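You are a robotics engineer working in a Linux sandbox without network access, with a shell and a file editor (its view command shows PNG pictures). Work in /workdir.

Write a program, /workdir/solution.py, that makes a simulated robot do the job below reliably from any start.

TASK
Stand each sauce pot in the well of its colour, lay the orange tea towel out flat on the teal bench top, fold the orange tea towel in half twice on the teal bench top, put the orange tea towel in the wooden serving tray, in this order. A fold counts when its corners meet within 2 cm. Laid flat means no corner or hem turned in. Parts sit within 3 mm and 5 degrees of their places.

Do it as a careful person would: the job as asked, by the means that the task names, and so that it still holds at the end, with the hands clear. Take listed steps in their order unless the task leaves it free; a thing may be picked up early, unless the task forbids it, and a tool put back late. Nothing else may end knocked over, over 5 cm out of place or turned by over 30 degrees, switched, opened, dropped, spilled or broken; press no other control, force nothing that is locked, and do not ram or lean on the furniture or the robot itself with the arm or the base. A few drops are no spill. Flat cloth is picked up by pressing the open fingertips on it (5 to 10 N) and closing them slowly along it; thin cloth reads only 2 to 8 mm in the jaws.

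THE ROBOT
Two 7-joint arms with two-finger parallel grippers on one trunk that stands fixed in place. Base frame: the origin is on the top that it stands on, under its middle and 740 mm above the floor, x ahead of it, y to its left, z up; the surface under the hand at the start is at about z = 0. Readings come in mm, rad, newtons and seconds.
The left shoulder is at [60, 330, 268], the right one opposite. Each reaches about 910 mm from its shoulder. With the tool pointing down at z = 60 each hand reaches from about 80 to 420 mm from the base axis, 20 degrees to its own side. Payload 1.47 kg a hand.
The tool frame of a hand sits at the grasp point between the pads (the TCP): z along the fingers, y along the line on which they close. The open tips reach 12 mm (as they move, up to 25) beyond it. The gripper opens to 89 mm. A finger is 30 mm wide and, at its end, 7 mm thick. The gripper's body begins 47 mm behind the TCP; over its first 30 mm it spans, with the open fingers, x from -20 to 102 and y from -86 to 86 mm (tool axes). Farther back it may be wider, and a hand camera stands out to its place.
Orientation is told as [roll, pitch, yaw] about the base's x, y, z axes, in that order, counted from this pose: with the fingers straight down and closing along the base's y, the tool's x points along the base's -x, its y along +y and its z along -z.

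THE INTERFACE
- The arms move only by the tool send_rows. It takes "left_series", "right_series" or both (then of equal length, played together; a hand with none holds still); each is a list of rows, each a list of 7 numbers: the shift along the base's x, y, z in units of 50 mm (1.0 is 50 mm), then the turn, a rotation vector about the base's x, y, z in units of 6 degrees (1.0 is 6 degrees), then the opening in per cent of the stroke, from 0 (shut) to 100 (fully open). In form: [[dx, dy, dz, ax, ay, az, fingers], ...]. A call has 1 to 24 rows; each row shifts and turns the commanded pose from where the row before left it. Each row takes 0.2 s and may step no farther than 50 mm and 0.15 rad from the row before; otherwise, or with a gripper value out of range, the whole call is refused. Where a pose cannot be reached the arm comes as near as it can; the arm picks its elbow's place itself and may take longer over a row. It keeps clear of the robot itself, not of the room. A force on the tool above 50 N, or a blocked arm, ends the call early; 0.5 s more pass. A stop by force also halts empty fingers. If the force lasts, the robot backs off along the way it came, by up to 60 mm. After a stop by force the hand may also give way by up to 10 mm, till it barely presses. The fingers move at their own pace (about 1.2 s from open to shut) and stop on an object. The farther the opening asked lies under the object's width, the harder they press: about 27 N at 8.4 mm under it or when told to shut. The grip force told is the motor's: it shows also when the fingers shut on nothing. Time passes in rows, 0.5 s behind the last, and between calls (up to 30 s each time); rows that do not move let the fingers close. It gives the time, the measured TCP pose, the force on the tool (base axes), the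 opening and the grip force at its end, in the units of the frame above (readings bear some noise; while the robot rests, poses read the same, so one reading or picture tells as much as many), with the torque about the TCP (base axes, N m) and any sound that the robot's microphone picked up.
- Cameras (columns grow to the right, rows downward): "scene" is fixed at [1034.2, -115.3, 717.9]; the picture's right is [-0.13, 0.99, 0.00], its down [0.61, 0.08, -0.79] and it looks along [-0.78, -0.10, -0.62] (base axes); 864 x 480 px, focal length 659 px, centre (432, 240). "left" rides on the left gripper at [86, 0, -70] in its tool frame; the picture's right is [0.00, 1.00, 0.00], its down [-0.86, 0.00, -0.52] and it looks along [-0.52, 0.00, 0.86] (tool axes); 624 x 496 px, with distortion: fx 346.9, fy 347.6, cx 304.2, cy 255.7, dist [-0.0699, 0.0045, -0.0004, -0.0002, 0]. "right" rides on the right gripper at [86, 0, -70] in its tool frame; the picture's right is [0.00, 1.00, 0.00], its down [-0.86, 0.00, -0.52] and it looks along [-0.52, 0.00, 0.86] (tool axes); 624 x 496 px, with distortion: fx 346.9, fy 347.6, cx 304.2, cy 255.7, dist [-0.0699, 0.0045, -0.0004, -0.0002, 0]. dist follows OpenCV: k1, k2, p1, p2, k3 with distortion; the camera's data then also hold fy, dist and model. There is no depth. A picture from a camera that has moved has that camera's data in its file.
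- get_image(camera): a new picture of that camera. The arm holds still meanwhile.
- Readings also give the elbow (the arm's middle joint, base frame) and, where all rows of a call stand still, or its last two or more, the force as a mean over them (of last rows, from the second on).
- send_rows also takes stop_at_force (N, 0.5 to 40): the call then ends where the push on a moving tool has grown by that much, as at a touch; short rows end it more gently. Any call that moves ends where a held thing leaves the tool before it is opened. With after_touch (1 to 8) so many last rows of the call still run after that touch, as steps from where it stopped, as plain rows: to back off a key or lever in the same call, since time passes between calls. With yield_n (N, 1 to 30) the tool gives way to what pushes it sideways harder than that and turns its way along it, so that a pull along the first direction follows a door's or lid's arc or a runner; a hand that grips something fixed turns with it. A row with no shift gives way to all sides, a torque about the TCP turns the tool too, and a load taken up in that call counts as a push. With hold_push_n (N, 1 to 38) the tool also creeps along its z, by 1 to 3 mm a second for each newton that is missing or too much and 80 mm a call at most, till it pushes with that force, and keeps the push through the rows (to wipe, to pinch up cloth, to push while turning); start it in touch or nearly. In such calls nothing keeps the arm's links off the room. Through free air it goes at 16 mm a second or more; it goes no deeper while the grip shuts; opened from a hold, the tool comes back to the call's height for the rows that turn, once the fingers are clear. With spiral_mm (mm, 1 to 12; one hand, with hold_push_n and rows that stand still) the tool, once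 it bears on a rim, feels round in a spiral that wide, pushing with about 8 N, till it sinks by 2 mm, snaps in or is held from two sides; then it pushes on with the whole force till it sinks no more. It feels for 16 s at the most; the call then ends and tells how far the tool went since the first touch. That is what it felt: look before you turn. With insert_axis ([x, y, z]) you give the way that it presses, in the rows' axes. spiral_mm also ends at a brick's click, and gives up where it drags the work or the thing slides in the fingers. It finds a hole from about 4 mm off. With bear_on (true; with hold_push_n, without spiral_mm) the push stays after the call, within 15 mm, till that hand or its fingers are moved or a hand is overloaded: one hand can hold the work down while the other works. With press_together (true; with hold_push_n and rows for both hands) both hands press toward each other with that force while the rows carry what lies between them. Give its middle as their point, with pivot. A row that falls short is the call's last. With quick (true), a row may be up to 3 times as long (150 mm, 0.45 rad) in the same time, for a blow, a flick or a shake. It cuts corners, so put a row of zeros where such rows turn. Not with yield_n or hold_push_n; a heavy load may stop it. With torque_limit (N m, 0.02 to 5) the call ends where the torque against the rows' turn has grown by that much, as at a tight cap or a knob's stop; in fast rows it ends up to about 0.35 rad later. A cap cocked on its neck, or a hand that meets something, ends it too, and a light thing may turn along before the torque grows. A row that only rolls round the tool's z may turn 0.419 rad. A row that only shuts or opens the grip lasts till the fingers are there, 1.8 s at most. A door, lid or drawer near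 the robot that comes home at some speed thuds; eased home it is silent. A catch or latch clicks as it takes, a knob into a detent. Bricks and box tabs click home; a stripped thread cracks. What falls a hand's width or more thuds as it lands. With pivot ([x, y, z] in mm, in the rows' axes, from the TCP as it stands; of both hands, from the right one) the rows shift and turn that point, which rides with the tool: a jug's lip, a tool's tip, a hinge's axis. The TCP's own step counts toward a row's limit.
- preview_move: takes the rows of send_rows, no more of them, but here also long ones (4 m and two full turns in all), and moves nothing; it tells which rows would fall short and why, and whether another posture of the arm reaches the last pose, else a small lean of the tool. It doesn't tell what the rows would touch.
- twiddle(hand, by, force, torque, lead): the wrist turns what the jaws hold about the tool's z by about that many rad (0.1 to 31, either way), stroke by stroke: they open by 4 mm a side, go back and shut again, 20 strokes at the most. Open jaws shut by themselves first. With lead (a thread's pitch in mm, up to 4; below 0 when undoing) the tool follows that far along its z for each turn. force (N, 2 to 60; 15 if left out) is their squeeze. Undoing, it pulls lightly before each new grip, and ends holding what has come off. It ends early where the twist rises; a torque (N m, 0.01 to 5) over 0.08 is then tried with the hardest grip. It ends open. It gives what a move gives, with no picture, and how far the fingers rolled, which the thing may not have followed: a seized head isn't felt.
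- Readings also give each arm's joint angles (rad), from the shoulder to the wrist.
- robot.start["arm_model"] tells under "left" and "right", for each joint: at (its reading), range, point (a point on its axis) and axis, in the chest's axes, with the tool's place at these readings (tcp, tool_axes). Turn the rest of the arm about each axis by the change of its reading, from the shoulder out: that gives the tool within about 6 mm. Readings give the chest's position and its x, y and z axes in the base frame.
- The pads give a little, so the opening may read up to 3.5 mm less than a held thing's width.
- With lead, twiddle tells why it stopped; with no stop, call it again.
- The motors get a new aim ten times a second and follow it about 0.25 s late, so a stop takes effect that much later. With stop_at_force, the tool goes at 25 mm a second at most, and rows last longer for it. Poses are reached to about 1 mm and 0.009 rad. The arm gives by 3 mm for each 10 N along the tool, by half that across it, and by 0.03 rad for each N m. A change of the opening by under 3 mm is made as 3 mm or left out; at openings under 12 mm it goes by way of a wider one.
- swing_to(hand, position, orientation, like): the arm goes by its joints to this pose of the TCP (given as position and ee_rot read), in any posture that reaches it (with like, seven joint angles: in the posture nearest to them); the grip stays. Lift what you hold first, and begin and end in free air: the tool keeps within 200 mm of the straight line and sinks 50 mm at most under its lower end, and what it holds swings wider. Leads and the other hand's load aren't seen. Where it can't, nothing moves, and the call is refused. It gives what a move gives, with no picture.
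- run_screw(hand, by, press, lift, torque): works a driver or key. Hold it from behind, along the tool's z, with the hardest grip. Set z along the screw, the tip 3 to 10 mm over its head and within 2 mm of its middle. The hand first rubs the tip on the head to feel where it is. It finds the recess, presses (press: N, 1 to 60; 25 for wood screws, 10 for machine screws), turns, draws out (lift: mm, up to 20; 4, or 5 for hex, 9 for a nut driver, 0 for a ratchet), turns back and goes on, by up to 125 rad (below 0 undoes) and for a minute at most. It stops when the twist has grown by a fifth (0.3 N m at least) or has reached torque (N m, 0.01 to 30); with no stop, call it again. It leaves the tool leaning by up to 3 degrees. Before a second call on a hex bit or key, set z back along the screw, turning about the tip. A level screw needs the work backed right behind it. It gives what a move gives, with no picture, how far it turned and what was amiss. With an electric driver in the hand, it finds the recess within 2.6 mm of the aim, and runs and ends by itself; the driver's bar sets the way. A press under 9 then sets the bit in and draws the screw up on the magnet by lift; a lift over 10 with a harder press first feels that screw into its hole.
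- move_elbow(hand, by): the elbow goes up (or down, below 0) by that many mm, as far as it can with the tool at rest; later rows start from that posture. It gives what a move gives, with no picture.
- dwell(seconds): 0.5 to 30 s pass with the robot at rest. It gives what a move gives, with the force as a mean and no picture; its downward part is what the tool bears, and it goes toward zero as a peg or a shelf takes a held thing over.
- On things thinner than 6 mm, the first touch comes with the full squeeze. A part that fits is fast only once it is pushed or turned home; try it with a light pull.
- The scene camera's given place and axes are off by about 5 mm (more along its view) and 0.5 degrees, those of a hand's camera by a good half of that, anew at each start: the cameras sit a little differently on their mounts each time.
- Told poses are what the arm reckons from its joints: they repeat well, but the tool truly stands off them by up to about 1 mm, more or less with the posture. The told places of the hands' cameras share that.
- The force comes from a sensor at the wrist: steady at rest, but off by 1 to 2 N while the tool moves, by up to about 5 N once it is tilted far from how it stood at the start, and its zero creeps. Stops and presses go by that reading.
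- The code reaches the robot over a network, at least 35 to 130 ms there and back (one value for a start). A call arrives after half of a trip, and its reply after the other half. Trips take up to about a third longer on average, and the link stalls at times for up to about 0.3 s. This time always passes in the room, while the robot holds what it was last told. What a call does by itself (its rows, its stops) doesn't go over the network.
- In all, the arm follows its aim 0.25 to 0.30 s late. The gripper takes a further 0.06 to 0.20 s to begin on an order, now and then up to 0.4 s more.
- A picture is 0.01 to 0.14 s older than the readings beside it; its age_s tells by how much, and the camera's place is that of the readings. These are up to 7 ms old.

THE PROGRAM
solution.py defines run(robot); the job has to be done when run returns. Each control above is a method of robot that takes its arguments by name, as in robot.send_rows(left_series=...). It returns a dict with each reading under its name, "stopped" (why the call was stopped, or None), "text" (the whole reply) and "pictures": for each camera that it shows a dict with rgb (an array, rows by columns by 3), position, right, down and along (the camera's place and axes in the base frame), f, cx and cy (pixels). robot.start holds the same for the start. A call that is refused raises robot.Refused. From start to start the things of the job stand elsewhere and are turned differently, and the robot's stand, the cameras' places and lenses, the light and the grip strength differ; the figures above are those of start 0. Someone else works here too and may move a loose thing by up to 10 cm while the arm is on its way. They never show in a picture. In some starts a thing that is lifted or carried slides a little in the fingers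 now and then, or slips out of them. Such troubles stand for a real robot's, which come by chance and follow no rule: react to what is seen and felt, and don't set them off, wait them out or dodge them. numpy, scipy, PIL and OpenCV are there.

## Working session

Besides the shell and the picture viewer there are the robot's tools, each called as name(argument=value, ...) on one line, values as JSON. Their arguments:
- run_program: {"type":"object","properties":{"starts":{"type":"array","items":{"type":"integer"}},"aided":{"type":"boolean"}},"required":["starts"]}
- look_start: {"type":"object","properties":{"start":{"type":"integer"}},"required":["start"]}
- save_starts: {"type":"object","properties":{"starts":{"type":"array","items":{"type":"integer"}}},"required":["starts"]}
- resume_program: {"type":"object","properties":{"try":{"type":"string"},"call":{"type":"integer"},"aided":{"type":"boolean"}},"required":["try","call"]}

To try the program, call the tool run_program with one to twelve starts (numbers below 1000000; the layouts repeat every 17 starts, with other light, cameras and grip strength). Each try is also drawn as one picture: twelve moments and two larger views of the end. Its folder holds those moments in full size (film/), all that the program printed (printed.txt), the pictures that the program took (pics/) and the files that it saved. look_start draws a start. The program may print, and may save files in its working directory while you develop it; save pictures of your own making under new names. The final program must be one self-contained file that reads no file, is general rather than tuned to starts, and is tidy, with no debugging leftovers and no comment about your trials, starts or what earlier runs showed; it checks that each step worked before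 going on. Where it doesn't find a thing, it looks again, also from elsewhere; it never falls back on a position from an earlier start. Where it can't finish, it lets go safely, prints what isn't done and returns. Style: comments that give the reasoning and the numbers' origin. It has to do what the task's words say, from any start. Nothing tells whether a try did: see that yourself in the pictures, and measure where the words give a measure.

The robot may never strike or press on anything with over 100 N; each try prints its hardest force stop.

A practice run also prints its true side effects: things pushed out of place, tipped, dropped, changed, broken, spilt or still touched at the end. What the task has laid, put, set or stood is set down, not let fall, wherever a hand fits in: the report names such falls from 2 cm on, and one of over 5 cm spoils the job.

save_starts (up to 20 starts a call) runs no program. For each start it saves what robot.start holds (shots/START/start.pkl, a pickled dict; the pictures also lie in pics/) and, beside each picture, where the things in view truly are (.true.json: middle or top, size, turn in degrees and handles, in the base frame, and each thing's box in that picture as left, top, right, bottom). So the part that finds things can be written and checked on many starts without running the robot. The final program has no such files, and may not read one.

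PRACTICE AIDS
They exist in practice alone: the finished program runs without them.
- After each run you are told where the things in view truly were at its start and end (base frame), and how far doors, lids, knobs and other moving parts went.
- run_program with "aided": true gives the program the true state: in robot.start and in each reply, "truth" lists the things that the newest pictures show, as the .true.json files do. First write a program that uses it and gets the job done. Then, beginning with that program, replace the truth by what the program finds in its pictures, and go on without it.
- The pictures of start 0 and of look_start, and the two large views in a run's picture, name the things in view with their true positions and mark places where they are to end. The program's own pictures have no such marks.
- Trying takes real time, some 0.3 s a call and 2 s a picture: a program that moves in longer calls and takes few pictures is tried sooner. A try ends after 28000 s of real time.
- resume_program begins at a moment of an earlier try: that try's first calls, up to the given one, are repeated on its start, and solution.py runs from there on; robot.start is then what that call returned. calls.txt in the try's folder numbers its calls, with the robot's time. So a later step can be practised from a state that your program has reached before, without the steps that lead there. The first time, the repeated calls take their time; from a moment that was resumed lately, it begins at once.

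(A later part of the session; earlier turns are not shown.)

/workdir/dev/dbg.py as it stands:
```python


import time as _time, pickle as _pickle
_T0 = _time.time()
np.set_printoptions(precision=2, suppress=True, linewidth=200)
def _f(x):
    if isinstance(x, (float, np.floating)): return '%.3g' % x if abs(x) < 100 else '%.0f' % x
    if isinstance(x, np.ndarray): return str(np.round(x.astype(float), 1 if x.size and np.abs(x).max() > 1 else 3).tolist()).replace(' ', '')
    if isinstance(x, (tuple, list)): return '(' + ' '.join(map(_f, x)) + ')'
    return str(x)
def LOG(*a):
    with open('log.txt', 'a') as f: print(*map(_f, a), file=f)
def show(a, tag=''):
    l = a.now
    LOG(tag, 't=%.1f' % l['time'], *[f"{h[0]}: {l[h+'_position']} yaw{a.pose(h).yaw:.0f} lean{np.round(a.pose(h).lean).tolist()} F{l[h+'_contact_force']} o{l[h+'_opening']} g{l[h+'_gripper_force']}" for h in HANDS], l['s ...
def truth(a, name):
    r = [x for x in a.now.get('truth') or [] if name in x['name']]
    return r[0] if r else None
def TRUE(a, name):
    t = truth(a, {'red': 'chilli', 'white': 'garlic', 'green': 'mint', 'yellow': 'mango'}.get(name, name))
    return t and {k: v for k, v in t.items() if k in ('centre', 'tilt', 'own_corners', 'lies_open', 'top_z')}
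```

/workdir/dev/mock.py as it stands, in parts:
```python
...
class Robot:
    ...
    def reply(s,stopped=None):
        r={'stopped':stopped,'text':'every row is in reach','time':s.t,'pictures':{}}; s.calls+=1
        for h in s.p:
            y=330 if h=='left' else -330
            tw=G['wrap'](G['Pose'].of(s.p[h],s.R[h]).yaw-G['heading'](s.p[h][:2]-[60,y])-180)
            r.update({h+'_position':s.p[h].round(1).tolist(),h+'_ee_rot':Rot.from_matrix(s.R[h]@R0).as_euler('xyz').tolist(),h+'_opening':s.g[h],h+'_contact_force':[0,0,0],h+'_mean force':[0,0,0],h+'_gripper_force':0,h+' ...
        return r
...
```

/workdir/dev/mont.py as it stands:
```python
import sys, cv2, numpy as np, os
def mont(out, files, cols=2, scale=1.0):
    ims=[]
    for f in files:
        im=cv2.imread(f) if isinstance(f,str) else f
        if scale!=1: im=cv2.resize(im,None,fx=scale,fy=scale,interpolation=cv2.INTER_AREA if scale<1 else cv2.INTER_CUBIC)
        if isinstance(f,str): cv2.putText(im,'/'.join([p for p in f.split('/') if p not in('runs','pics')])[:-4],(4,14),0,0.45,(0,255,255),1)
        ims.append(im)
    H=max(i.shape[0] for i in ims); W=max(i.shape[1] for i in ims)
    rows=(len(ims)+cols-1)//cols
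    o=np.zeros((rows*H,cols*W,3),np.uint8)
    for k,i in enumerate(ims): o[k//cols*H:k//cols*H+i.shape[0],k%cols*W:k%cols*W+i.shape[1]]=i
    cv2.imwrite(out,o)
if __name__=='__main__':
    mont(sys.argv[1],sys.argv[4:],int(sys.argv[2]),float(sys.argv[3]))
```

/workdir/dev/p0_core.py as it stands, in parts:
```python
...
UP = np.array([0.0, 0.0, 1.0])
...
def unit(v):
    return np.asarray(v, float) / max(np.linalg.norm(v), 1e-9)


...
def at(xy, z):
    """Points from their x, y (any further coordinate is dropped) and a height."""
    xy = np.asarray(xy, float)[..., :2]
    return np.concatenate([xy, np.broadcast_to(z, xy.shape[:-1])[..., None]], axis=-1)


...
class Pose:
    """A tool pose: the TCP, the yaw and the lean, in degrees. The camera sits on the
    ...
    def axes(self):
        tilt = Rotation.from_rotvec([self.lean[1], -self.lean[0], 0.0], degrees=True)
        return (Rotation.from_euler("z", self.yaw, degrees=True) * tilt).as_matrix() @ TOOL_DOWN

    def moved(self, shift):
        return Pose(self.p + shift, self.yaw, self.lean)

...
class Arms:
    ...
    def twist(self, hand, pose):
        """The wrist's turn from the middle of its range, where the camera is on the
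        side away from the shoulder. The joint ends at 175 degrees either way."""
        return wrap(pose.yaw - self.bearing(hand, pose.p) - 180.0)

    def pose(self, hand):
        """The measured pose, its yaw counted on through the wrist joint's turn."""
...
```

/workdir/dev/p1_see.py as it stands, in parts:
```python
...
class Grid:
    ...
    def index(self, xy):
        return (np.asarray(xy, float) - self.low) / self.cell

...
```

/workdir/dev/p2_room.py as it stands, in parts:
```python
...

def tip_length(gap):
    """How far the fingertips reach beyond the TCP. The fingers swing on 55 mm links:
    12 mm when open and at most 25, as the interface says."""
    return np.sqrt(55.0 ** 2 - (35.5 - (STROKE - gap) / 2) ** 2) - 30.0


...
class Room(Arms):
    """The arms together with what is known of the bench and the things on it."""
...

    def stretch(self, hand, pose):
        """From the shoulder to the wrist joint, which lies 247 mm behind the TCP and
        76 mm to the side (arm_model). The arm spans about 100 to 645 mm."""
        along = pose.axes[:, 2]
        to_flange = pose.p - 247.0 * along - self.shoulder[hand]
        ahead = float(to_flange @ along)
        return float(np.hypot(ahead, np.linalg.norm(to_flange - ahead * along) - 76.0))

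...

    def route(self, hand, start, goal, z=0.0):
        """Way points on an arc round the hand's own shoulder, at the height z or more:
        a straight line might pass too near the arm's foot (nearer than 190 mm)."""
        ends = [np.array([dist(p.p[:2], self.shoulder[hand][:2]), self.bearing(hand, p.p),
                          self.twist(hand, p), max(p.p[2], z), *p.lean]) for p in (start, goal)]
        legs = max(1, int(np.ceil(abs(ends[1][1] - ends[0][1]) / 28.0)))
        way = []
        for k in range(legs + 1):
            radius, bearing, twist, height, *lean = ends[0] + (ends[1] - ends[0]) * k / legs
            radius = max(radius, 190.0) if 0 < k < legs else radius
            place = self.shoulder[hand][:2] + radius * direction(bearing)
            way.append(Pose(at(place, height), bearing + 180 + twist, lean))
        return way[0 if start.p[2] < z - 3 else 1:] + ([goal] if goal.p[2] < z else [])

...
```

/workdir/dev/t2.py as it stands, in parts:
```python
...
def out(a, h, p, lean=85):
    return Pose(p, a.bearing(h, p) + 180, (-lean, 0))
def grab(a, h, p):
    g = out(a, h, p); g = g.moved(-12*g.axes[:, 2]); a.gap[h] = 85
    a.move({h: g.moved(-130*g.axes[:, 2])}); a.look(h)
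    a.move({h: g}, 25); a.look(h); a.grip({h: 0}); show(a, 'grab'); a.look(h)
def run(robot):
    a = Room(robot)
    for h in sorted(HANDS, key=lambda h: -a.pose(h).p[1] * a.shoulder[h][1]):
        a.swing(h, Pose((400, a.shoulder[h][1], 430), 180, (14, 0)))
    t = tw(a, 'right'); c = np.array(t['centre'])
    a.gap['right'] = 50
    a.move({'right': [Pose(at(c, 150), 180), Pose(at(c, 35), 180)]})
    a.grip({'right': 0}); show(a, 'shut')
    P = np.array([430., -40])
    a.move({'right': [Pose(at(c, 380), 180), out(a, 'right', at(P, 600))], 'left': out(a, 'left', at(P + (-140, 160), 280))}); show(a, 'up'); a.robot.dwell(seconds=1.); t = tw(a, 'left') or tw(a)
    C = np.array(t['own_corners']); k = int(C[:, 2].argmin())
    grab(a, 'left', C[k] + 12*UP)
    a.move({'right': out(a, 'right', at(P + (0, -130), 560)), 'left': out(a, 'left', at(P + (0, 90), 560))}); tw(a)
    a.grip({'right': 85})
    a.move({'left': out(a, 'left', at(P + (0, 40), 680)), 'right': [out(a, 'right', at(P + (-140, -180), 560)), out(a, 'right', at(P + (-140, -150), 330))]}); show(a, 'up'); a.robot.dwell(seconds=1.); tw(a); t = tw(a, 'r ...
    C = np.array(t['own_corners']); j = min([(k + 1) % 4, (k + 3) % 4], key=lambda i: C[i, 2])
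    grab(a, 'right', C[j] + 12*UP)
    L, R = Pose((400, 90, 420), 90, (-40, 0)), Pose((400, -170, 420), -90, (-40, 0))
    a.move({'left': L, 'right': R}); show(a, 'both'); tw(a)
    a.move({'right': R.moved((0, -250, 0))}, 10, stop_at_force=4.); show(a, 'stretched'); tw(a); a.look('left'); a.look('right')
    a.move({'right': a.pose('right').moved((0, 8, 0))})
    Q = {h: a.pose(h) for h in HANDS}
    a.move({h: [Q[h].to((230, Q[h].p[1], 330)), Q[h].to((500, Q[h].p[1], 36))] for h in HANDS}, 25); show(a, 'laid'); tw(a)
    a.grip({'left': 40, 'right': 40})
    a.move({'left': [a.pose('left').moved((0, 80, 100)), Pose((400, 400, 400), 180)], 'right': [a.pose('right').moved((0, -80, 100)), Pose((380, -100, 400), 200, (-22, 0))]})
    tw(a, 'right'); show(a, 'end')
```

```bash
cd /workdir && for s in 3 8 11; do echo == $s; cut -c1-230 runs/008_start$s/log.txt | sed 's/F\[[^]]*\]//g; s/wall.*//' | head -14; done; python3 dev/mont.py v/a.png 4 0.55 $(ls runs/008_start8/pics/*.png | tail -n +5)
```

```text
== 3
  towel right (((418 -584 15) (346 -497 1) (434 -456 19) (328 -570 38)) 0.25 64)
shut t=11.7 l: [399.9, 329.5, 430.4] yaw180 lean[14.0, -0.0]  o89.0 g0.1 r: [376.6, -481.0, 35.8] yaw180 lean[0.0, -0.0]  o7.7 g24.8 None 
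up t=15.8 l: [361.4, 228.1, 363.1] yaw161 lean[-29.0, -0.0]  o89.0 g0.1 r: [376.3, -480.6, 188.1] yaw180 lean[-0.0, 0.0]  o6.7 g22.7 stopped in row 8 (left hand): the arm was blocked (upper arm 
  towel left (((375 -498 24) (361 -513 1) (417 -410 10) (317 -497 120)) 0.19 202)
grab t=28.6 l: [359.3, -415.7, 59.1] yaw116 lean[-78.0, -0.0]  o2.6 g27.8 r: [376.4, -480.2, 188.1] yaw180 lean[-0.0, 0.0]  o6.7 g23.5 None 
  towel scene (((447 -346 161) (414 -312 13) (363 -236 80) (377 -406 242)) 0.17 326)
up t=36.6 l: [393.4, -190.5, 342.2] yaw128 lean[-82.0, -0.0]  o2.6 g27.8 r: [385.3, -330.8, 372.1] yaw192 lean[-42.0, -0.0]  o85.1 g0.0 stopped in row 4 (right hand): the arm was blocked (upper 
  towel scene (((402 -246 79) (444 -228 107) (374 -190 175) (361 -240 161)) 0.12 368)
  towel right (((401 -245 79) (443 -230 107) (375 -189 174) (361 -240 161)) 0.11 368)
grab t=44.9 l: [392.9, -191.0, 342.1] yaw128 lean[-82.0, -0.0]  o2.6 g27.6 r: [383.2, -319.5, 335.5] yaw193 lean[-45.0, -0.0]  o0.0 g21.1 None 
both t=47.8 l: [399.8, 90.5, 420.0] yaw90 lean[-40.0, -0.0]  o2.6 g27.9 r: [400.1, -169.4, 419.7] yaw270 lean[-40.0, -0.0]  o0.0 g21.3 None 
  towel scene (((376 28 133) (381 110 177) (392 152 273) (354 81 215)) 0.12 428)
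stretched t=59.1 l: [399.7, 90.2, 420.0] yaw90 lean[-40.0, -0.0]  o2.6 g27.8 r: [400.1, -419.4, 419.7] yaw270 lean[-40.0, 0.0]  o0.0 g21.6 None 
  towel scene (((380 33 132) (387 113 175) (389 153 273) (353 74 213)) 0.12 428)
== 8
  towel right (((493 -500 11) (402 -470 1) (469 -375 16) (439 -513 62)) 0.23 76)
shut t=13.1 l: [400.2, 330.1, 429.6] yaw180 lean[14.0, 0.0]  o88.7 g0.0 r: [415.5, -439.1, 37.6] yaw180 lean[0.0, 0.0]  o4.0 g27.7 None 
up t=15.9 l: [372.9, 252.0, 371.2] yaw165 lean[-22.0, 0.0]  o88.7 g0.1 r: [414.6, -437.3, 164.3] yaw180 lean[-0.0, 0.0]  o3.7 g27.9 stopped in row 7 (left hand): the arm was blocked (upper arm on s
  towel left (((488 -467 78) (409 -457 1) (451 -348 15) (396 -502 154)) 0.22 163)
grab t=28.2 l: [401.9, -369.4, 66.3] yaw120 lean[-79.0, -0.0]  o1.9 g28.1 r: [414.6, -437.2, 164.2] yaw180 lean[0.0, 0.0]  o3.7 g27.9 None 
  towel scene (((507 -335 280) (411 -284 102) (440 -130 156) (416 -380 326)) 0.18 353)
up t=35.9 l: [418.5, -128.1, 397.9] yaw132 lean[-83.0, -1.0]  o1.9 g28.4 r: [387.4, -288.5, 401.9] yaw195 lean[-51.0, 0.0]  o85.2 g0.1 stopped in row 4 (right hand): the arm was blocked (upper a
  towel scene (((486 -175 126) (470 -139 188) (411 -58 254) (394 -165 151)) 0.13 403)
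  towel right (((485 -176 126) (470 -139 187) (410 -59 253) (392 -166 152)) 0.13 403)
grab t=43.2 l: [418.5, -128.1, 397.8] yaw132 lean[-83.0, -1.0]  o1.9 g28.0 r: [385.8, -280.8, 382.7] yaw195 lean[-53.0, 0.0]  o0.0 g23.0 None 
both t=46.1 l: [400.2, 90.2, 419.9] yaw90 lean[-40.0, 0.0]  o1.9 g27.9 r: [400.2, -170.0, 420.3] yaw270 lean[-40.0, -0.0]  o0.0 g23.3 None 
  towel scene (((402 84 120) (418 78 181) (340 172 292) (357 89 150)) 0.14 402)
stretched t=57.6 l: [399.4, 89.9, 419.8] yaw90 lean[-40.0, 0.0]  o1.9 g27.8 r: [399.5, -419.4, 419.8] yaw270 lean[-40.0, -0.0]  o0.0 g22.3 None 
  towel scene (((400 77 119) (416 82 182) (333 154 288) (348 69 149)) 0.14 402)
== 11
  towel right (((404 -228 6) (342 -149 1) (441 -108 12) (377 -206 42)) 0.17 96)
shut t=15.6 l: [399.9, 329.4, 429.7] yaw180 lean[14.0, 0.0]  o88.8 g0.1 r: [380.4, -129.1, 36.4] yaw180 lean[-0.0, -0.0]  o5.9 g10.8 None 
up t=19.8 l: [335.6, 204.7, 339.3] yaw155 lean[-44.0, -0.0]  o88.8 g0.0 r: [379.7, -130.5, 239.4] yaw180 lean[-0.0, -0.0]  o4.9 g27.5 stopped in row 10 (left hand): the arm was blocked; the command
  towel left (((360 -152 122) (417 -180 1) (369 -73 3) (366 -181 186)) 0.17 246)
grab t=27.9 l: [336.7, 5.3, 108.3] yaw133 lean[-74.0, -0.0]  o0.0 g22.5 r: [379.6, -130.5, 239.3] yaw180 lean[-0.0, -0.0]  o4.9 g28.4 None 
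  towel scene (((450 -172 296) (473 -116 96) (453 -159 105) (451 -200 364)) 0.12 416)
up t=35.8 l: [392.1, 25.8, 391.3] yaw139 lean[-81.0, 0.0]  o0.0 g22.7 r: [407.9, -159.7, 423.1] yaw194 lean[-49.0, 0.0]  o84.5 g0.0 stopped in row 3 (right hand): the arm was blocked (upper arm
  towel scene (((438 -190 1) (450 -131 1) (377 -149 1) (445 -222 1)) 0.22 76)
  towel right (((438 -190 1) (450 -131 1) (377 -149 1) (445 -222 1)) 0.22 76)
grab t=45.2 l: [392.0, 25.9, 389.8] yaw139 lean[-81.0, 0.0]  o0.0 g23.0 r: [408.7, -145.5, 360.6] yaw197 lean[-53.0, 1.0]  o0.0 g20.2 None 
both t=48.1 l: [399.9, 90.3, 420.1] yaw90 lean[-40.0, 0.0]  o0.0 g22.5 r: [399.7, -170.6, 419.8] yaw270 lean[-40.0, -0.0]  o0.0 g20.4 None 
  towel scene (((438 -190 1) (450 -131 1) (377 -149 1) (445 -222 1)) 0.22 76)
stretched t=59.5 l: [399.9, 90.3, 420.0] yaw90 lean[-40.0, 0.0]  o0.0 g22.7 r: [400.2, -420.2, 419.7] yaw270 lean[-40.0, -0.0]  o0.0 g20.7 None 
  towel scene (((438 -190 1) (450 -131 1) (377 -149 1) (445 -222 1)) 0.22 76)
```

View /workdir/v/a.png

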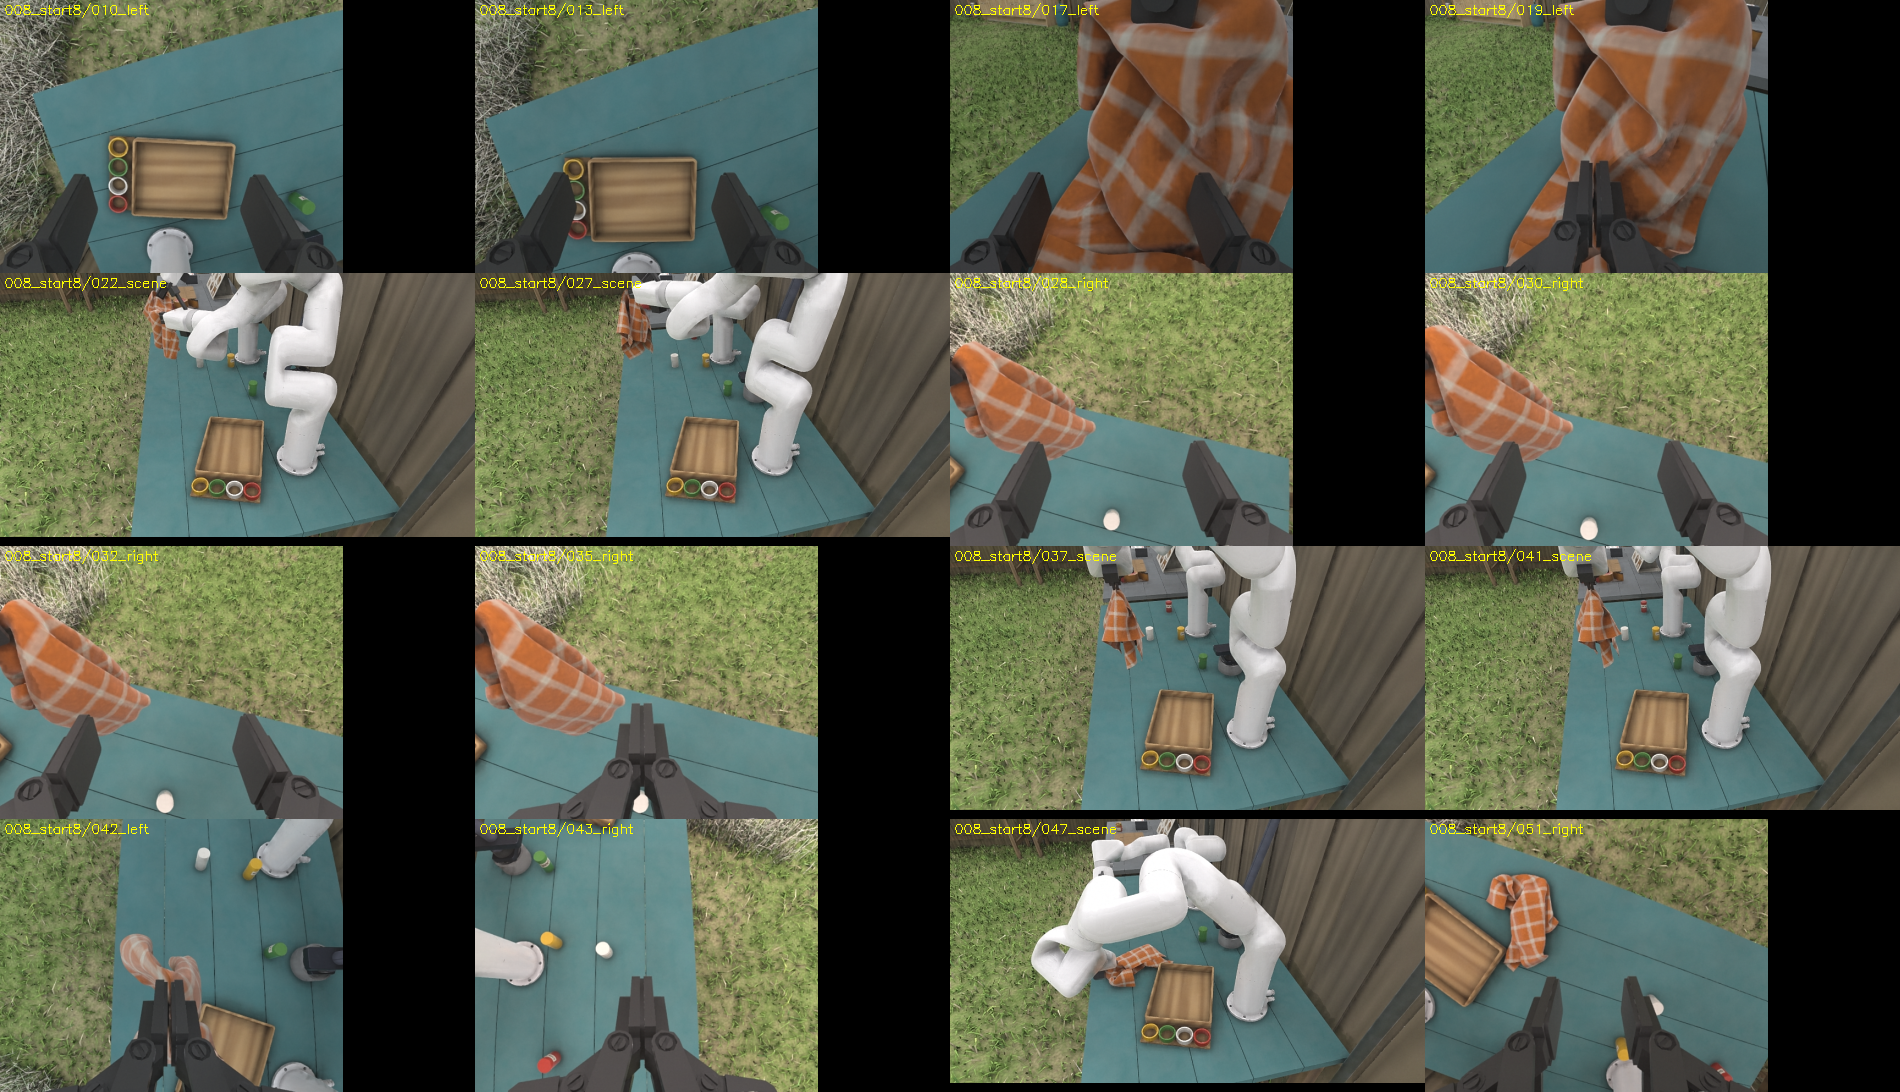

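```bash
cd /workdir && python3 - <<'E'
import pickle,numpy as np
np.set_printoptions(precision=3,suppress=True,linewidth=200)
s=pickle.load(open('shots/0/start.pkl','rb'))
m=s['arm_model']['left']
for k,v in m.items(): print(k,np.array(v).tolist() if k!='x' else v)
print(s['left_elbow'], s['chest position'])
m=s['arm_model']['right']
print(m['at'],m['range'],m['axis'])
E
grep -h -o "the arm was blocked[^;]*" runs/008*/log.txt | sort | uniq -c; python3 dev/mont.py v/a.png 2 1 runs/008_start3/film/0[24]*
```

```text
at [0.70058, 0.30491, 0.10315, 1.58406, -0.03194, 1.25384, -2.33368]
range [[-3.05433, 3.05433], [-2.02458, 2.05949], [-3.05433, 3.05433], [-0.05236, 3.15905], [-3.05433, 3.05433], [-1.65806, 3.10669], [-3.05433, 3.05433]]
point [[60.0, 330.0, 0.0], [60.0, 330.0, 0.0], [127.2, 273.3, 279.5], [161.8, 237.1, 263.9], [404.9, -14.2, 230.9], [404.9, -14.2, 230.9], [457.4, -69.2, 133.9]]
axis [[0.0, 0.0, -1.0], [0.6447, 0.7645, 0.0], [-0.2295, 0.1935, -0.9539], [0.7163, 0.6971, -0.0309], [-0.6559, 0.6877, 0.3112], [0.7235, 0.6903, -0.0005], [0.0, 0.0007, 1.0]]
slides [False, False, False, False, False, False, False]
tcp [457.4, -69.3, -15.9]
tool_axes [[-1.0, 0.0009, 0.0], [0.0009, 1.0, -0.0007], [0.0, -0.0007, -1.0]]
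[162.1, 237.0, 532.1] [-0.0, 0.1, 268.1]
[-1.39347, -0.26581, -0.13963, 2.14571, -0.03805, 1.25611, 1.62473] [[-3.05433, 3.05433], [-2.02458, 2.05949], [-3.05433, 3.05433], [-0.05236, 3.15905], [-3.05433, 3.05433], [-1.65806, 3.10669], [-3.05433, 3.05433]] [[0.0, 0.0, 1.0], [0.9843, 0.1764, 0.0], [-0.0463, 0.2586, 0.9649], [0.9984, 0.0425, 0.0366], [0.0516, -0.9505, -0.3063], [0.9985, 0.0541, 0.0004], [0.0005, -0.0033, -1.0]]
      1 the arm was blocked
      6 the arm was blocked (upper arm on something outside)
```

```bash
cd /workdir && python3 - <<'E'
import re
s=open('dev/p2_room.py').read()
old=s[s.index('    def stretch(self'):s.index('    def route(self')]
new='''    def wrist(self, hand, pose):
        """The wrist joint as seen from the shoulder. It lies 247 mm behind the TCP and
        76 mm to the side, in the upright plane of the arm (arm_model)."""
        along = pose.axes[:, 2]
        flange = pose.p - 247.0 * along - self.shoulder[hand]
        return flange + 76.0 * unit(np.cross(np.cross(UP, flange), along))

    def stretch(self, hand, pose):
        return float(np.linalg.norm(self.wrist(hand, pose)))

    def elbow_x(self, hand, pose):
        """The x of the elbow when it stands over the line from shoulder to wrist; the
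        upper arm is 298 mm long and the forearm 351 mm (arm_model)."""
        wrist = self.wrist(hand, pose)
        span, level = np.linalg.norm(wrist), np.linalg.norm(wrist[:2])
        opened = np.arccos(np.clip((298.0 ** 2 + span ** 2 - 351.0 ** 2) / (2 * 298.0 * span), -1, 1))
        return self.shoulder[hand][0] + 298.0 * np.cos(np.arctan2(wrist[2], level) + opened) * wrist[0] / level

    def in_reach(self, hand, pose):
        """The arm spans 100 to 645 mm. Folded up, it pushes its elbow back toward the fence."""
        return (125 < self.stretch(hand, pose) < 628 and abs(self.twist(hand, pose)) < 155
                and self.elbow_x(hand, pose) > ELBOW_LIMIT)

'''
s=s.replace(old,new).replace('def tip_length(gap):','ELBOW_LIMIT = -85.0\n\n\ndef tip_length(gap):')
open('dev/p2_room.py','w').write(s)
t=open('dev/t2.py').read()
t=t.replace("P = np.array([430., -40])","P = np.array([450., -20])")
t=t.replace("'left': out(a, 'left', at(P + (-140, 160), 280))}","'left': [out(a, 'left', (500, 250, 380), 20), out(a, 'left', at(P + (-60, 130), 280))]}")
t=t.replace("[Pose(at(c, 380), 180), out(a, 'right', at(P, 600))]","[Pose(at(c, 380), 180), out(a, 'right', at(P, 600), 60)]")
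t=t.replace("out(a, 'right', at(P + (0, -130), 560)), 'left': out(a, 'left', at(P + (0, 90), 560))","out(a, 'right', at(P + (50, -130), 520), 50), 'left': out(a, 'left', at(P + (50, 90), 520), 50)")
t=t.replace("out(a, 'left', at(P + (0, 40), 680)), 'right': [out(a, 'right', at(P + (-140, -180), 560)), out(a, 'right', at(P + (-140, -150), 330))]","out(a, 'left', at(P + (0, 20), 680), 65), 'right': [out(a, 'right', at(P + (50, -230), 480), 40), out(a, 'right', at(P + (0, -170), 300))]")
t=t.replace("g.moved(-130*g","g.moved(-100*g").replace("(230, Q[h].p[1], 330)","(300, Q[h].p[1], 300)").replace("(500, Q[h].p[1], 36)","(520, Q[h].p[1], 36)").replace("Pose((400, 90, 420), 90, (-40, 0)), Pose((400, -170, 420), -90, (-40, 0))","Pose((450, 90, 420), 90, (-20, 0)), Pose((450, -170, 420), -90, (-20, 0))")
t=t.replace("a = Room(robot)","a = Chk(robot)")
t='''class Chk(Room):
    def move(self, paths, step=48.0, **o):
        for h, p in paths.items():
            W = self.along(h, self.pose(h), [p] if isinstance(p, Pose) else list(p))
            e = min(self.elbow_x(h, q) for q in W); s = [self.stretch(h, q) for q in W]
            if e < -85 or max(s) > 635 or min(s) < 125: LOG('   WARN', h, e, min(s), max(s), W[-1].p, W[-1].lean)
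        r = super().move(paths, step, **o)
        if r: LOG('   STOP', r[:90])
        if 'left_elbow' in self.now: LOG('   elbow', *[(self.now[h+'_elbow'][0], self.elbow_x(h, self.pose(h))) for h in paths])
        return r
'''+t
open('dev/t2.py','w').write(t)
m=open('dev/mock.py').read()
m=m.replace("'pictures':{}}; s.calls+=1","'pictures':{},'truth':[{'name':'towel','centre':[400,-450,20],'own_corners':[[440,-30,260],[460,0,300],[440,0,400],[440,0,500]],'lies_open':0,'top_z':0}]}; s.calls+=1")
open('dev/mock.py','w').write(m)
E
cat dev/p0_core.py dev/p1_see.py dev/p2_room.py dev/p3_pots.py dev/dbg.py dev/t2.py > solution.py; python3 dev/mock.py 3; grep -E "WARN|^[a-z]" /tmp/mock/log.txt | cut -c1-100
```

```text
3 t=39 40 [884.0, 621.2, 474.2, 300.6]
shut t=3.4 l: [400.0, 330.0, 430.0] yaw180 lean[14.0, 0.0] F[0, 0, 0] o89.0 g0 r: [400.0, -450.0, 35
   WARN left -96 142 515 [390.0,110.0,280.0] [-85.0,0.0]
up t=7.8 l: [390.0, 110.0, 280.0] yaw146 lean[-85.0, 0.0] F[0, 0, 0] o89.0 g0 r: [450.0, -20.0, 600.
grab t=11.0 l: [431.3, -21.7, 273.0] yaw137 lean[-85.0, -0.0] F[0, 0, 0] o3.0 g0 r: [450.0, -20.0, 6
   WARN right -102 163 423 [450.0,-190.0,300.0] [-85.0,0.0]
up t=16.2 l: [450.0, -0.0, 680.0] yaw140 lean[-65.0, -0.0] F[0, 0, 0] o3.0 g0 r: [450.0, -190.0, 300
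grab t=19.8 l: [450.0, -0.0, 680.0] yaw140 lean[-65.0, -0.0] F[0, 0, 0] o3.0 g0 r: [450.8, -7.6, 313
both t=22.6 l: [450.0, 90.0, 420.0] yaw90 lean[-20.0, 0.0] F[0, 0, 0] o3.0 g0 r: [450.0, -170.0, 420
stretched t=28.8 l: [450.0, 90.0, 420.0] yaw90 lean[-20.0, 0.0] F[0, 0, 0] o3.0 g0 r: [450.0, -420.0
laid t=34.6 l: [520.0, 90.0, 36.0] yaw90 lean[-20.0, 0.0] F[0, 0, 0] o3.0 g0 r: [520.0, -412.0, 36.0
end t=39.0 l: [400.0, 400.0, 400.0] yaw180 lean[0.0, 0.0] F[0, 0, 0] o40.0 g0 r: [380.0, -100.0, 400
```

run_program(starts=[3,11,8,2], aided=true)

```text
start 3: the program ran to its end; ended at 64 s after 39 calls; force stops 0; side effects: none; picture: runs/009_start3/film.png
truly, at the start (base frame, mm): wooden serving tray middle [296.0, 346.0, 16.0], turned -173.0 degrees; chilli sauce pot middle [114.0, -611.0, 30.0], turned -29.0 degrees; garlic sauce pot middle [187.0, -378.0, 30.0], turned -73.0 degrees; mint sauce pot middle [166.0, -239.0, 30.0], turned 95.0 degrees; mango sauce pot middle [197.0, -84.0, 30.0], turned -78.0 degrees; orange tea towel middle [377.0, -481.0, 22.0], its own corners [[418.0, -584.0, 15.0], [346.0, -497.0, 1.0], [434.0, -456.0, 19.0], [328.0, -570.0, 38.0]], 25% lying open; teal bench top top [200.0, -100.0, 0.0], turned 90.0 degrees; serving tray top [293.0, 377.0, 6.0], turned -173.0 degrees
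truly, at the end (base frame, mm): wooden serving tray middle [296.0, 346.0, 16.0], turned -173.0 degrees; chilli sauce pot middle [114.0, -611.0, 30.0], turned -29.0 degrees; garlic sauce pot middle [187.0, -378.0, 30.0], turned -73.0 degrees; mint sauce pot middle [166.0, -239.0, 30.0], turned 95.0 degrees; mango sauce pot middle [197.0, -84.0, 30.0], turned -78.0 degrees; orange tea towel middle [528.0, -115.0, 9.0], its own corners [[514.0, -259.0, 1.0], [594.0, 67.0, -6.0], [538.0, 79.0, 1.0], [531.0, -298.0, 1.0]], 30% lying open; teal bench top top [200.0, -100.0, 0.0], turned 90.0 degrees; serving tray top [293.0, 377.0, 6.0], turned -173.0 degrees

start 11: the program ran to its end; ended at 59 s after 43 calls; force stops 0; side effects: orange towel on the floor; picture: runs/009_start11/film.png
truly, at the start (base frame, mm): wooden serving tray middle [256.0, 500.0, 16.0], turned 86.0 degrees; chilli sauce pot middle [216.0, -24.0, 30.0], turned -127.0 degrees; garlic sauce pot middle [143.0, -2.0, 30.0], turned -38.0 degrees; mint sauce pot middle [141.0, 155.0, 30.0], turned -158.0 degrees; mango sauce pot middle [257.0, 293.0, 30.0], turned 77.0 degrees; orange tea towel middle [380.0, -130.0, 28.0], its own corners [[404.0, -228.0, 6.0], [342.0, -149.0, 1.0], [441.0, -108.0, 12.0], [377.0, -206.0, 42.0]], 17% lying open; teal bench top top [200.0, 150.0, 0.0], turned 90.0 degrees; serving tray top [286.0, 497.0, 6.0], turned 86.0 degrees
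truly, at the end (base frame, mm): wooden serving tray middle [256.0, 500.0, 16.0], turned 86.0 degrees; chilli sauce pot middle [216.0, -24.0, 30.0], turned -127.0 degrees; garlic sauce pot middle [143.0, -2.0, 30.0], turned -38.0 degrees; mint sauce pot middle [141.0, 155.0, 30.0], turned -158.0 degrees; mango sauce pot middle [257.0, 293.0, 30.0], turned 77.0 degrees; orange tea towel middle [606.0, -194.0, -726.0], its own corners [[560.0, -346.0, -739.0], [577.0, -104.0, -736.0], [554.0, -233.0, -735.0], [572.0, -364.0, -739.0]], 36% lying open; teal bench top top [200.0, 150.0, 0.0], turned 90.0 degrees

start 8: the program ran to its end; ended at 64 s after 39 calls; force stops 0; side effects: none; picture: runs/009_start8/film.png
truly, at the start (base frame, mm): wooden serving tray middle [260.0, 279.0, 16.0], turned -18.0 degrees; chilli sauce pot middle [164.0, -584.0, 30.0], turned 167.0 degrees; garlic sauce pot middle [301.0, -301.0, 30.0], turned 48.0 degrees; mint sauce pot middle [110.0, -31.0, 30.0], turned 45.0 degrees; mango sauce pot middle [155.0, -272.0, 30.0], turned -136.0 degrees; orange tea towel middle [415.0, -438.0, 26.0], its own corners [[493.0, -500.0, 11.0], [402.0, -470.0, 1.0], [469.0, -375.0, 16.0], [439.0, -513.0, 62.0]], 23% lying open; teal bench top top [200.0, -100.0, 0.0], turned 90.0 degrees; serving tray top [251.0, 249.0, 6.0], turned -18.0 degrees
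truly, at the end (base frame, mm): wooden serving tray middle [260.0, 279.0, 16.0], turned -18.0 degrees; chilli sauce pot middle [164.0, -584.0, 30.0], turned 167.0 degrees; garlic sauce pot middle [301.0, -301.0, 30.0], turned 48.0 degrees; mint sauce pot middle [110.0, -31.0, 30.0], turned 45.0 degrees; mango sauce pot middle [155.0, -272.0, 30.0], turned -136.0 degrees; orange tea towel middle [493.0, -146.0, 7.0], its own corners [[415.0, -324.0, 3.0], [345.0, -35.0, 1.0], [510.0, 82.0, 1.0], [514.0, -288.0, 2.0]], 53% lying open; teal bench top top [200.0, -100.0, 0.0], turned 90.0 degrees; serving tray top [251.0, 249.0, 6.0], turned -18.0 degrees

start 2: the program ran to its end; ended at 71 s after 41 calls; force stops 0; side effects: none; picture: runs/009_start2/film.png
truly, at the start (base frame, mm): wooden serving tray middle [335.0, 169.0, 16.0], turned -131.0 degrees; chilli sauce pot middle [10.0, -235.0, 30.0], turned -164.0 degrees; garlic sauce pot middle [175.0, -246.0, 30.0], turned 37.0 degrees; mint sauce pot middle [38.0, -81.0, 30.0], turned -168.0 degrees; mango sauce pot middle [275.0, -89.0, 30.0], turned 121.0 degrees; orange tea towel middle [449.0, -344.0, 28.0], its own corners [[487.0, -450.0, 6.0], [397.0, -357.0, 1.0], [527.0, -293.0, 8.0], [471.0, -416.0, 34.0]], 17% lying open; teal bench top top [200.0, 0.0, 0.0], turned 90.0 degrees; serving tray top [311.0, 189.0, 6.0], turned -131.0 degrees
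truly, at the end (base frame, mm): wooden serving tray middle [335.0, 169.0, 16.0], turned -131.0 degrees; chilli sauce pot middle [10.0, -235.0, 30.0], turned -164.0 degrees; garlic sauce pot middle [175.0, -246.0, 30.0], turned 37.0 degrees; mint sauce pot middle [38.0, -81.0, 30.0], turned -168.0 degrees; mango sauce pot middle [275.0, -89.0, 30.0], turned 121.0 degrees; orange tea towel middle [369.0, 32.0, 26.0], its own corners [[277.0, -10.0, 1.0], [518.0, 61.0, 1.0], [391.0, 39.0, 23.0], [427.0, 77.0, 7.0]], 29% lying open; teal bench top top [200.0, 0.0, 0.0], turned 90.0 degrees; serving tray top [311.0, 189.0, 6.0], turned -131.0 degrees
```

```bash
cd /workdir && for s in 3 8 11 2; do echo == $s; cut -c1-230 runs/009_start$s/log.txt | sed 's/ lean\[[^]]*\]//g; s/wall.*//; s/ yaw[0-9]*//g' | grep -vE "elbow|^shut|^up|^end|^both" | tail -n +2| cut -c1-190; done; grep elbow runs/009_start3/log.txt | tr '\n' ' '; python3 dev/mont.py v/a.png 4 0.55 $(ls runs/009_start8/pics/*.png | tail -n +5)
```

```text
== 3
   WARN right -86.1 279 461 [450.0,-20.0,600.0] [-60.0,0.0]
   WARN left -96 142 515 [390.0,110.0,280.0] [-85.0,0.0]
  towel left (((489 39 462) (482 38 295) (523 9 290) (431 -64 505)) 0.12 610)
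grab t=26.2 l: [512.9, 15.5, 302.7] F[-0.5, -0.4, 0.5] o2.9 g12.9 r: [449.8, -19.3, 598.9] F[-0.1, -0.3, -0.5] o6.1 g20.9 None 
  towel scene (((492 -108 379) (473 95 541) (506 66 501) (458 -182 429)) 0.22 566)
   WARN right -102 163 422 [450.0,-190.0,300.0] [-85.0,0.0]
  towel scene (((514 6 398) (425 30 695) (459 -9 663) (472 23 379)) 0.1 717)
  towel right (((512 7 398) (425 30 695) (459 -9 663) (481 24 381)) 0.1 717)
grab t=43.5 l: [449.5, -0.4, 679.9] F[-0.3, -0.4, 0.0] o2.9 g13.1 r: [471.7, 15.1, 393.5] F[-0.1, -0.4, -0.1] o3.5 g7.3 None 
  towel scene (((488 -189 375) (457 106 459) (450 93 399) (448 -170 400)) 0.19 466)
   STOP stopped in row 14 (right hand): the force on the tool changed by as much as was asked; the
stretched t=52.3 l: [449.3, 88.2, 419.9] F[0.0, -1.8, -0.3] o2.9 g13.1 r: [449.4, -287.6, 419.8] F[0.2, 1.8, -0.4] o3.5 g7.3 stopped in row 14 (right hand): the force on the tool ch
  towel scene (((482 -267 336) (452 101 463) (449 90 399) (449 -289 401)) 0.16 467)
   WARN right -120 300 473 [520.0,-280.4,36.0] [-19.9,-0.2]
laid t=58.5 l: [519.8, 89.1, 35.4] F[0.1, -0.2, -0.2] o2.9 g12.7 r: [520.0, -279.9, 34.6] F[0.3, 0.2, 0.1] o3.5 g7.0 None 
  towel scene (((516 -257 1) (523 102 78) (520 91 14) (519 -281 15)) 0.18 82)
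  towel right (((514 -259 1) (594 67 -6) (538 79 1) (531 -298 1)) 0.3 41)
== 8
   WARN left -96 142 515 [390.0,110.0,280.0] [-85.0,0.0]
  towel left (((484 56 566) (509 10 351) (510 -41 308) (495 -70 578)) 0.1 624)
grab t=27.4 l: [500.7, -33.3, 319.8] F[-0.1, 0.6, -0.1] o1.6 g27.8 r: [450.1, -18.9, 599.1] F[1.7, -1.3, -0.4] o3.7 g27.9 None 
  towel scene (((578 -103 482) (532 -27 298) (519 60 497) (520 -211 472)) 0.22 533)
   WARN right -102 163 423 [450.0,-190.0,300.0] [-85.0,0.0]
  towel scene (((506 -24 256) (441 -5 459) (471 -18 663) (457 6 347)) 0.1 700)
  towel right (((504 -26 256) (440 -4 459) (471 -18 663) (453 8 347)) 0.1 700)
grab t=41.6 l: [450.1, -0.3, 680.3] F[0.0, 0.4, -0.5] o1.6 g27.4 r: [444.3, 0.4, 359.7] F[2.2, -1.9, 0.2] o2.5 g28.3 None 
  towel scene (((446 -191 280) (436 9 165) (450 83 387) (450 -169 394)) 0.18 466)
   STOP stopped in row 14 (right hand): the force on the tool changed by as much as was asked; the
stretched t=51.2 l: [449.2, 87.5, 419.6] F[-0.1, -2.6, -0.3] o1.6 g28.0 r: [448.9, -298.0, 420.4] F[-0.2, 2.4, 0.7] o2.5 g27.7 stopped in row 14 (right hand): the force on the tool ch
  towel scene (((442 -325 281) (439 -39 170) (449 80 387) (449 -297 394)) 0.13 464)
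   WARN right -119 300 473 [520.0,-290.4,36.0] [-20.0,0.2]
laid t=57.8 l: [520.4, 88.6, 35.9] F[-0.1, -0.4, 0.1] o1.6 g27.7 r: [520.4, -289.9, 35.0] F[-0.1, -0.4, 1.0] o2.5 g28.3 None 
  towel scene (((415 -324 1) (345 -36 1) (520 81 4) (520 -290 8)) 0.48 80)
  towel right (((415 -324 3) (345 -35 1) (510 82 1) (514 -288 2)) 0.53 28)
== 11
   WARN left -96 142 515 [390.0,110.0,280.0] [-85.0,0.0]
  towel left (((538 -21 503) (469 39 288) (508 24 300) (503 -47 563)) 0.12 604)
grab t=24.3 l: [459.5, 45.2, 301.2] F[-0.3, 0.3, 0.0] o3.2 g7.9 r: [449.8, -21.9, 597.1] F[0.1, -0.2, -0.3] o3.5 g27.8 None 
  towel scene (((561 -146 408) (544 55 497) (522 54 484) (536 -187 463)) 0.2 546)
   WARN right -102 163 423 [450.0,-190.0,300.0] [-85.0,0.0]
  towel scene (((516 -38 348) (489 -5 666) (500 32 505) (501 -72 272)) 0.14 696)
  towel right (((518 -34 348) (489 -5 666) (498 34 505) (498 -67 271)) 0.13 696)
grab t=39.0 l: [449.6, 0.2, 679.4] F[-0.2, 0.2, -0.4] o3.2 g7.1 r: [507.8, -40.3, 360.7] F[0.1, -0.5, -0.2] o1.6 g28.2 None 
  towel scene (((425 -129 164) (461 71 376) (477 -27 234) (454 -231 356)) 0.19 452)
stretched t=49.1 l: [449.7, 90.2, 420.8] F[0.1, -0.2, 0.0] o3.2 g6.9 r: [448.4, -279.6, 418.2]-90 F[0.4, -0.2, -0.4] o1.6 g28.0 None 
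  towel scene (((459 -191 169) (458 72 375) (425 -81 263) (448 -342 355)) 0.19 450)
   WARN right -121 299 468 [520.0,-279.2,36.0] [-20.1,0.8]
laid t=56.5 l: [616.4, 90.3, 207.0] F[0.0, -0.1, -0.6] o3.2 g8.1 r: [602.8, -278.0, 221.8] F[0.4, -0.1, 0.1] o1.6 g28.0 None 
  towel scene (((600 -202 -30) (623 72 160) (579 -87 58) (602 -340 159)) 0.19 253)
  towel right (((560 -346 -739) (577 -104 -736) (554 -233 -735) (572 -364 -739)) 0.36 -684)
== 2
   WARN left -96.2 142 514 [390.0,110.0,280.0] [-85.0,0.0]
  towel left (((517 -12 453) (453 44 303) (396 -14 330) (525 -3 562)) 0.11 608)
   WARN left -9.98 122 134 [362.8,109.6,324.8] [-85.0,0.0]
grab t=27.2 l: [443.6, 51.2, 316.3] F[0.4, -0.9, -3.4] o2.0 g27.9 r: [448.7, -20.9, 597.4] F[0.2, -0.2, -0.8] o4.5 g28.0 None 
  towel scene (((534 -150 364) (503 67 500) (476 0 285) (570 -154 470)) 0.19 531)
   WARN right -102 163 423 [450.0,-190.0,300.0] [-85.0,0.0]
  towel scene (((518 -62 307) (471 17 612) (503 33 387) (500 20 196)) 0.14 643)
  towel right (((503 -51 303) (471 17 612) (493 31 388) (502 15 196)) 0.14 643)
   WARN right -102 159 374 [408.6,-110.5,324.8] [-85.0,0.0]
grab t=41.0 l: [464.5, 22.0, 631.2] F[0.7, -1.0, -3.2] o2.0 g28.3 r: [493.9, -56.9, 315.8] F[0.4, 0.3, -0.1] o0.0 g22.9 None 
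  towel scene (((417 -27 202) (457 52 513) (476 44 277) (480 28 92)) 0.14 541)
stretched t=57.2 l: [456.3, 52.8, 533.8] F[0.6, -0.6, -2.7] o2.0 g28.1 r: [450.9, -419.4, 419.6] F[0.1, 0.2, -0.2] o0.0 g22.8 None 
  towel scene (((418 -26 202) (457 52 513) (470 49 277) (475 50 91)) 0.15 541)
   WARN left -93 214 463 [520.0,52.8,36.0] [-42.7,-0.1]
laid t=65.0 l: [520.4, 53.0, 35.0] F[0.3, -0.5, -2.2] o2.0 g27.5 r: [519.8, -411.9, 34.6] F[0.4, -0.5, -0.3] o0.0 g22.1 None 
  towel scene (((277 -10 1) (521 52 15) (393 40 23) (427 76 7)) 0.29 71)
  towel right (((277 -10 1) (518 61 1) (391 39 23) (427 77 7)) 0.29 70)
   elbow (115 114)    elbow (-38.1 -9.08) (94.9 93.8)    elbow (88.9 87.1)    elbow (144 150)    elbow (-52 -38.8) (-15.9 -3.48)    elbow (-3.9 14.3) (77.9 74.6)    elbow (-8 -17.1)    elbow (75.9 72.8)    elbow (64.9 60.7) (184 40.2)    elbow (146 37.6)    elbow (148 37)    elbow (207 220) (172 207)    elbow (-11.1 -5.98) (108 -23) 
```

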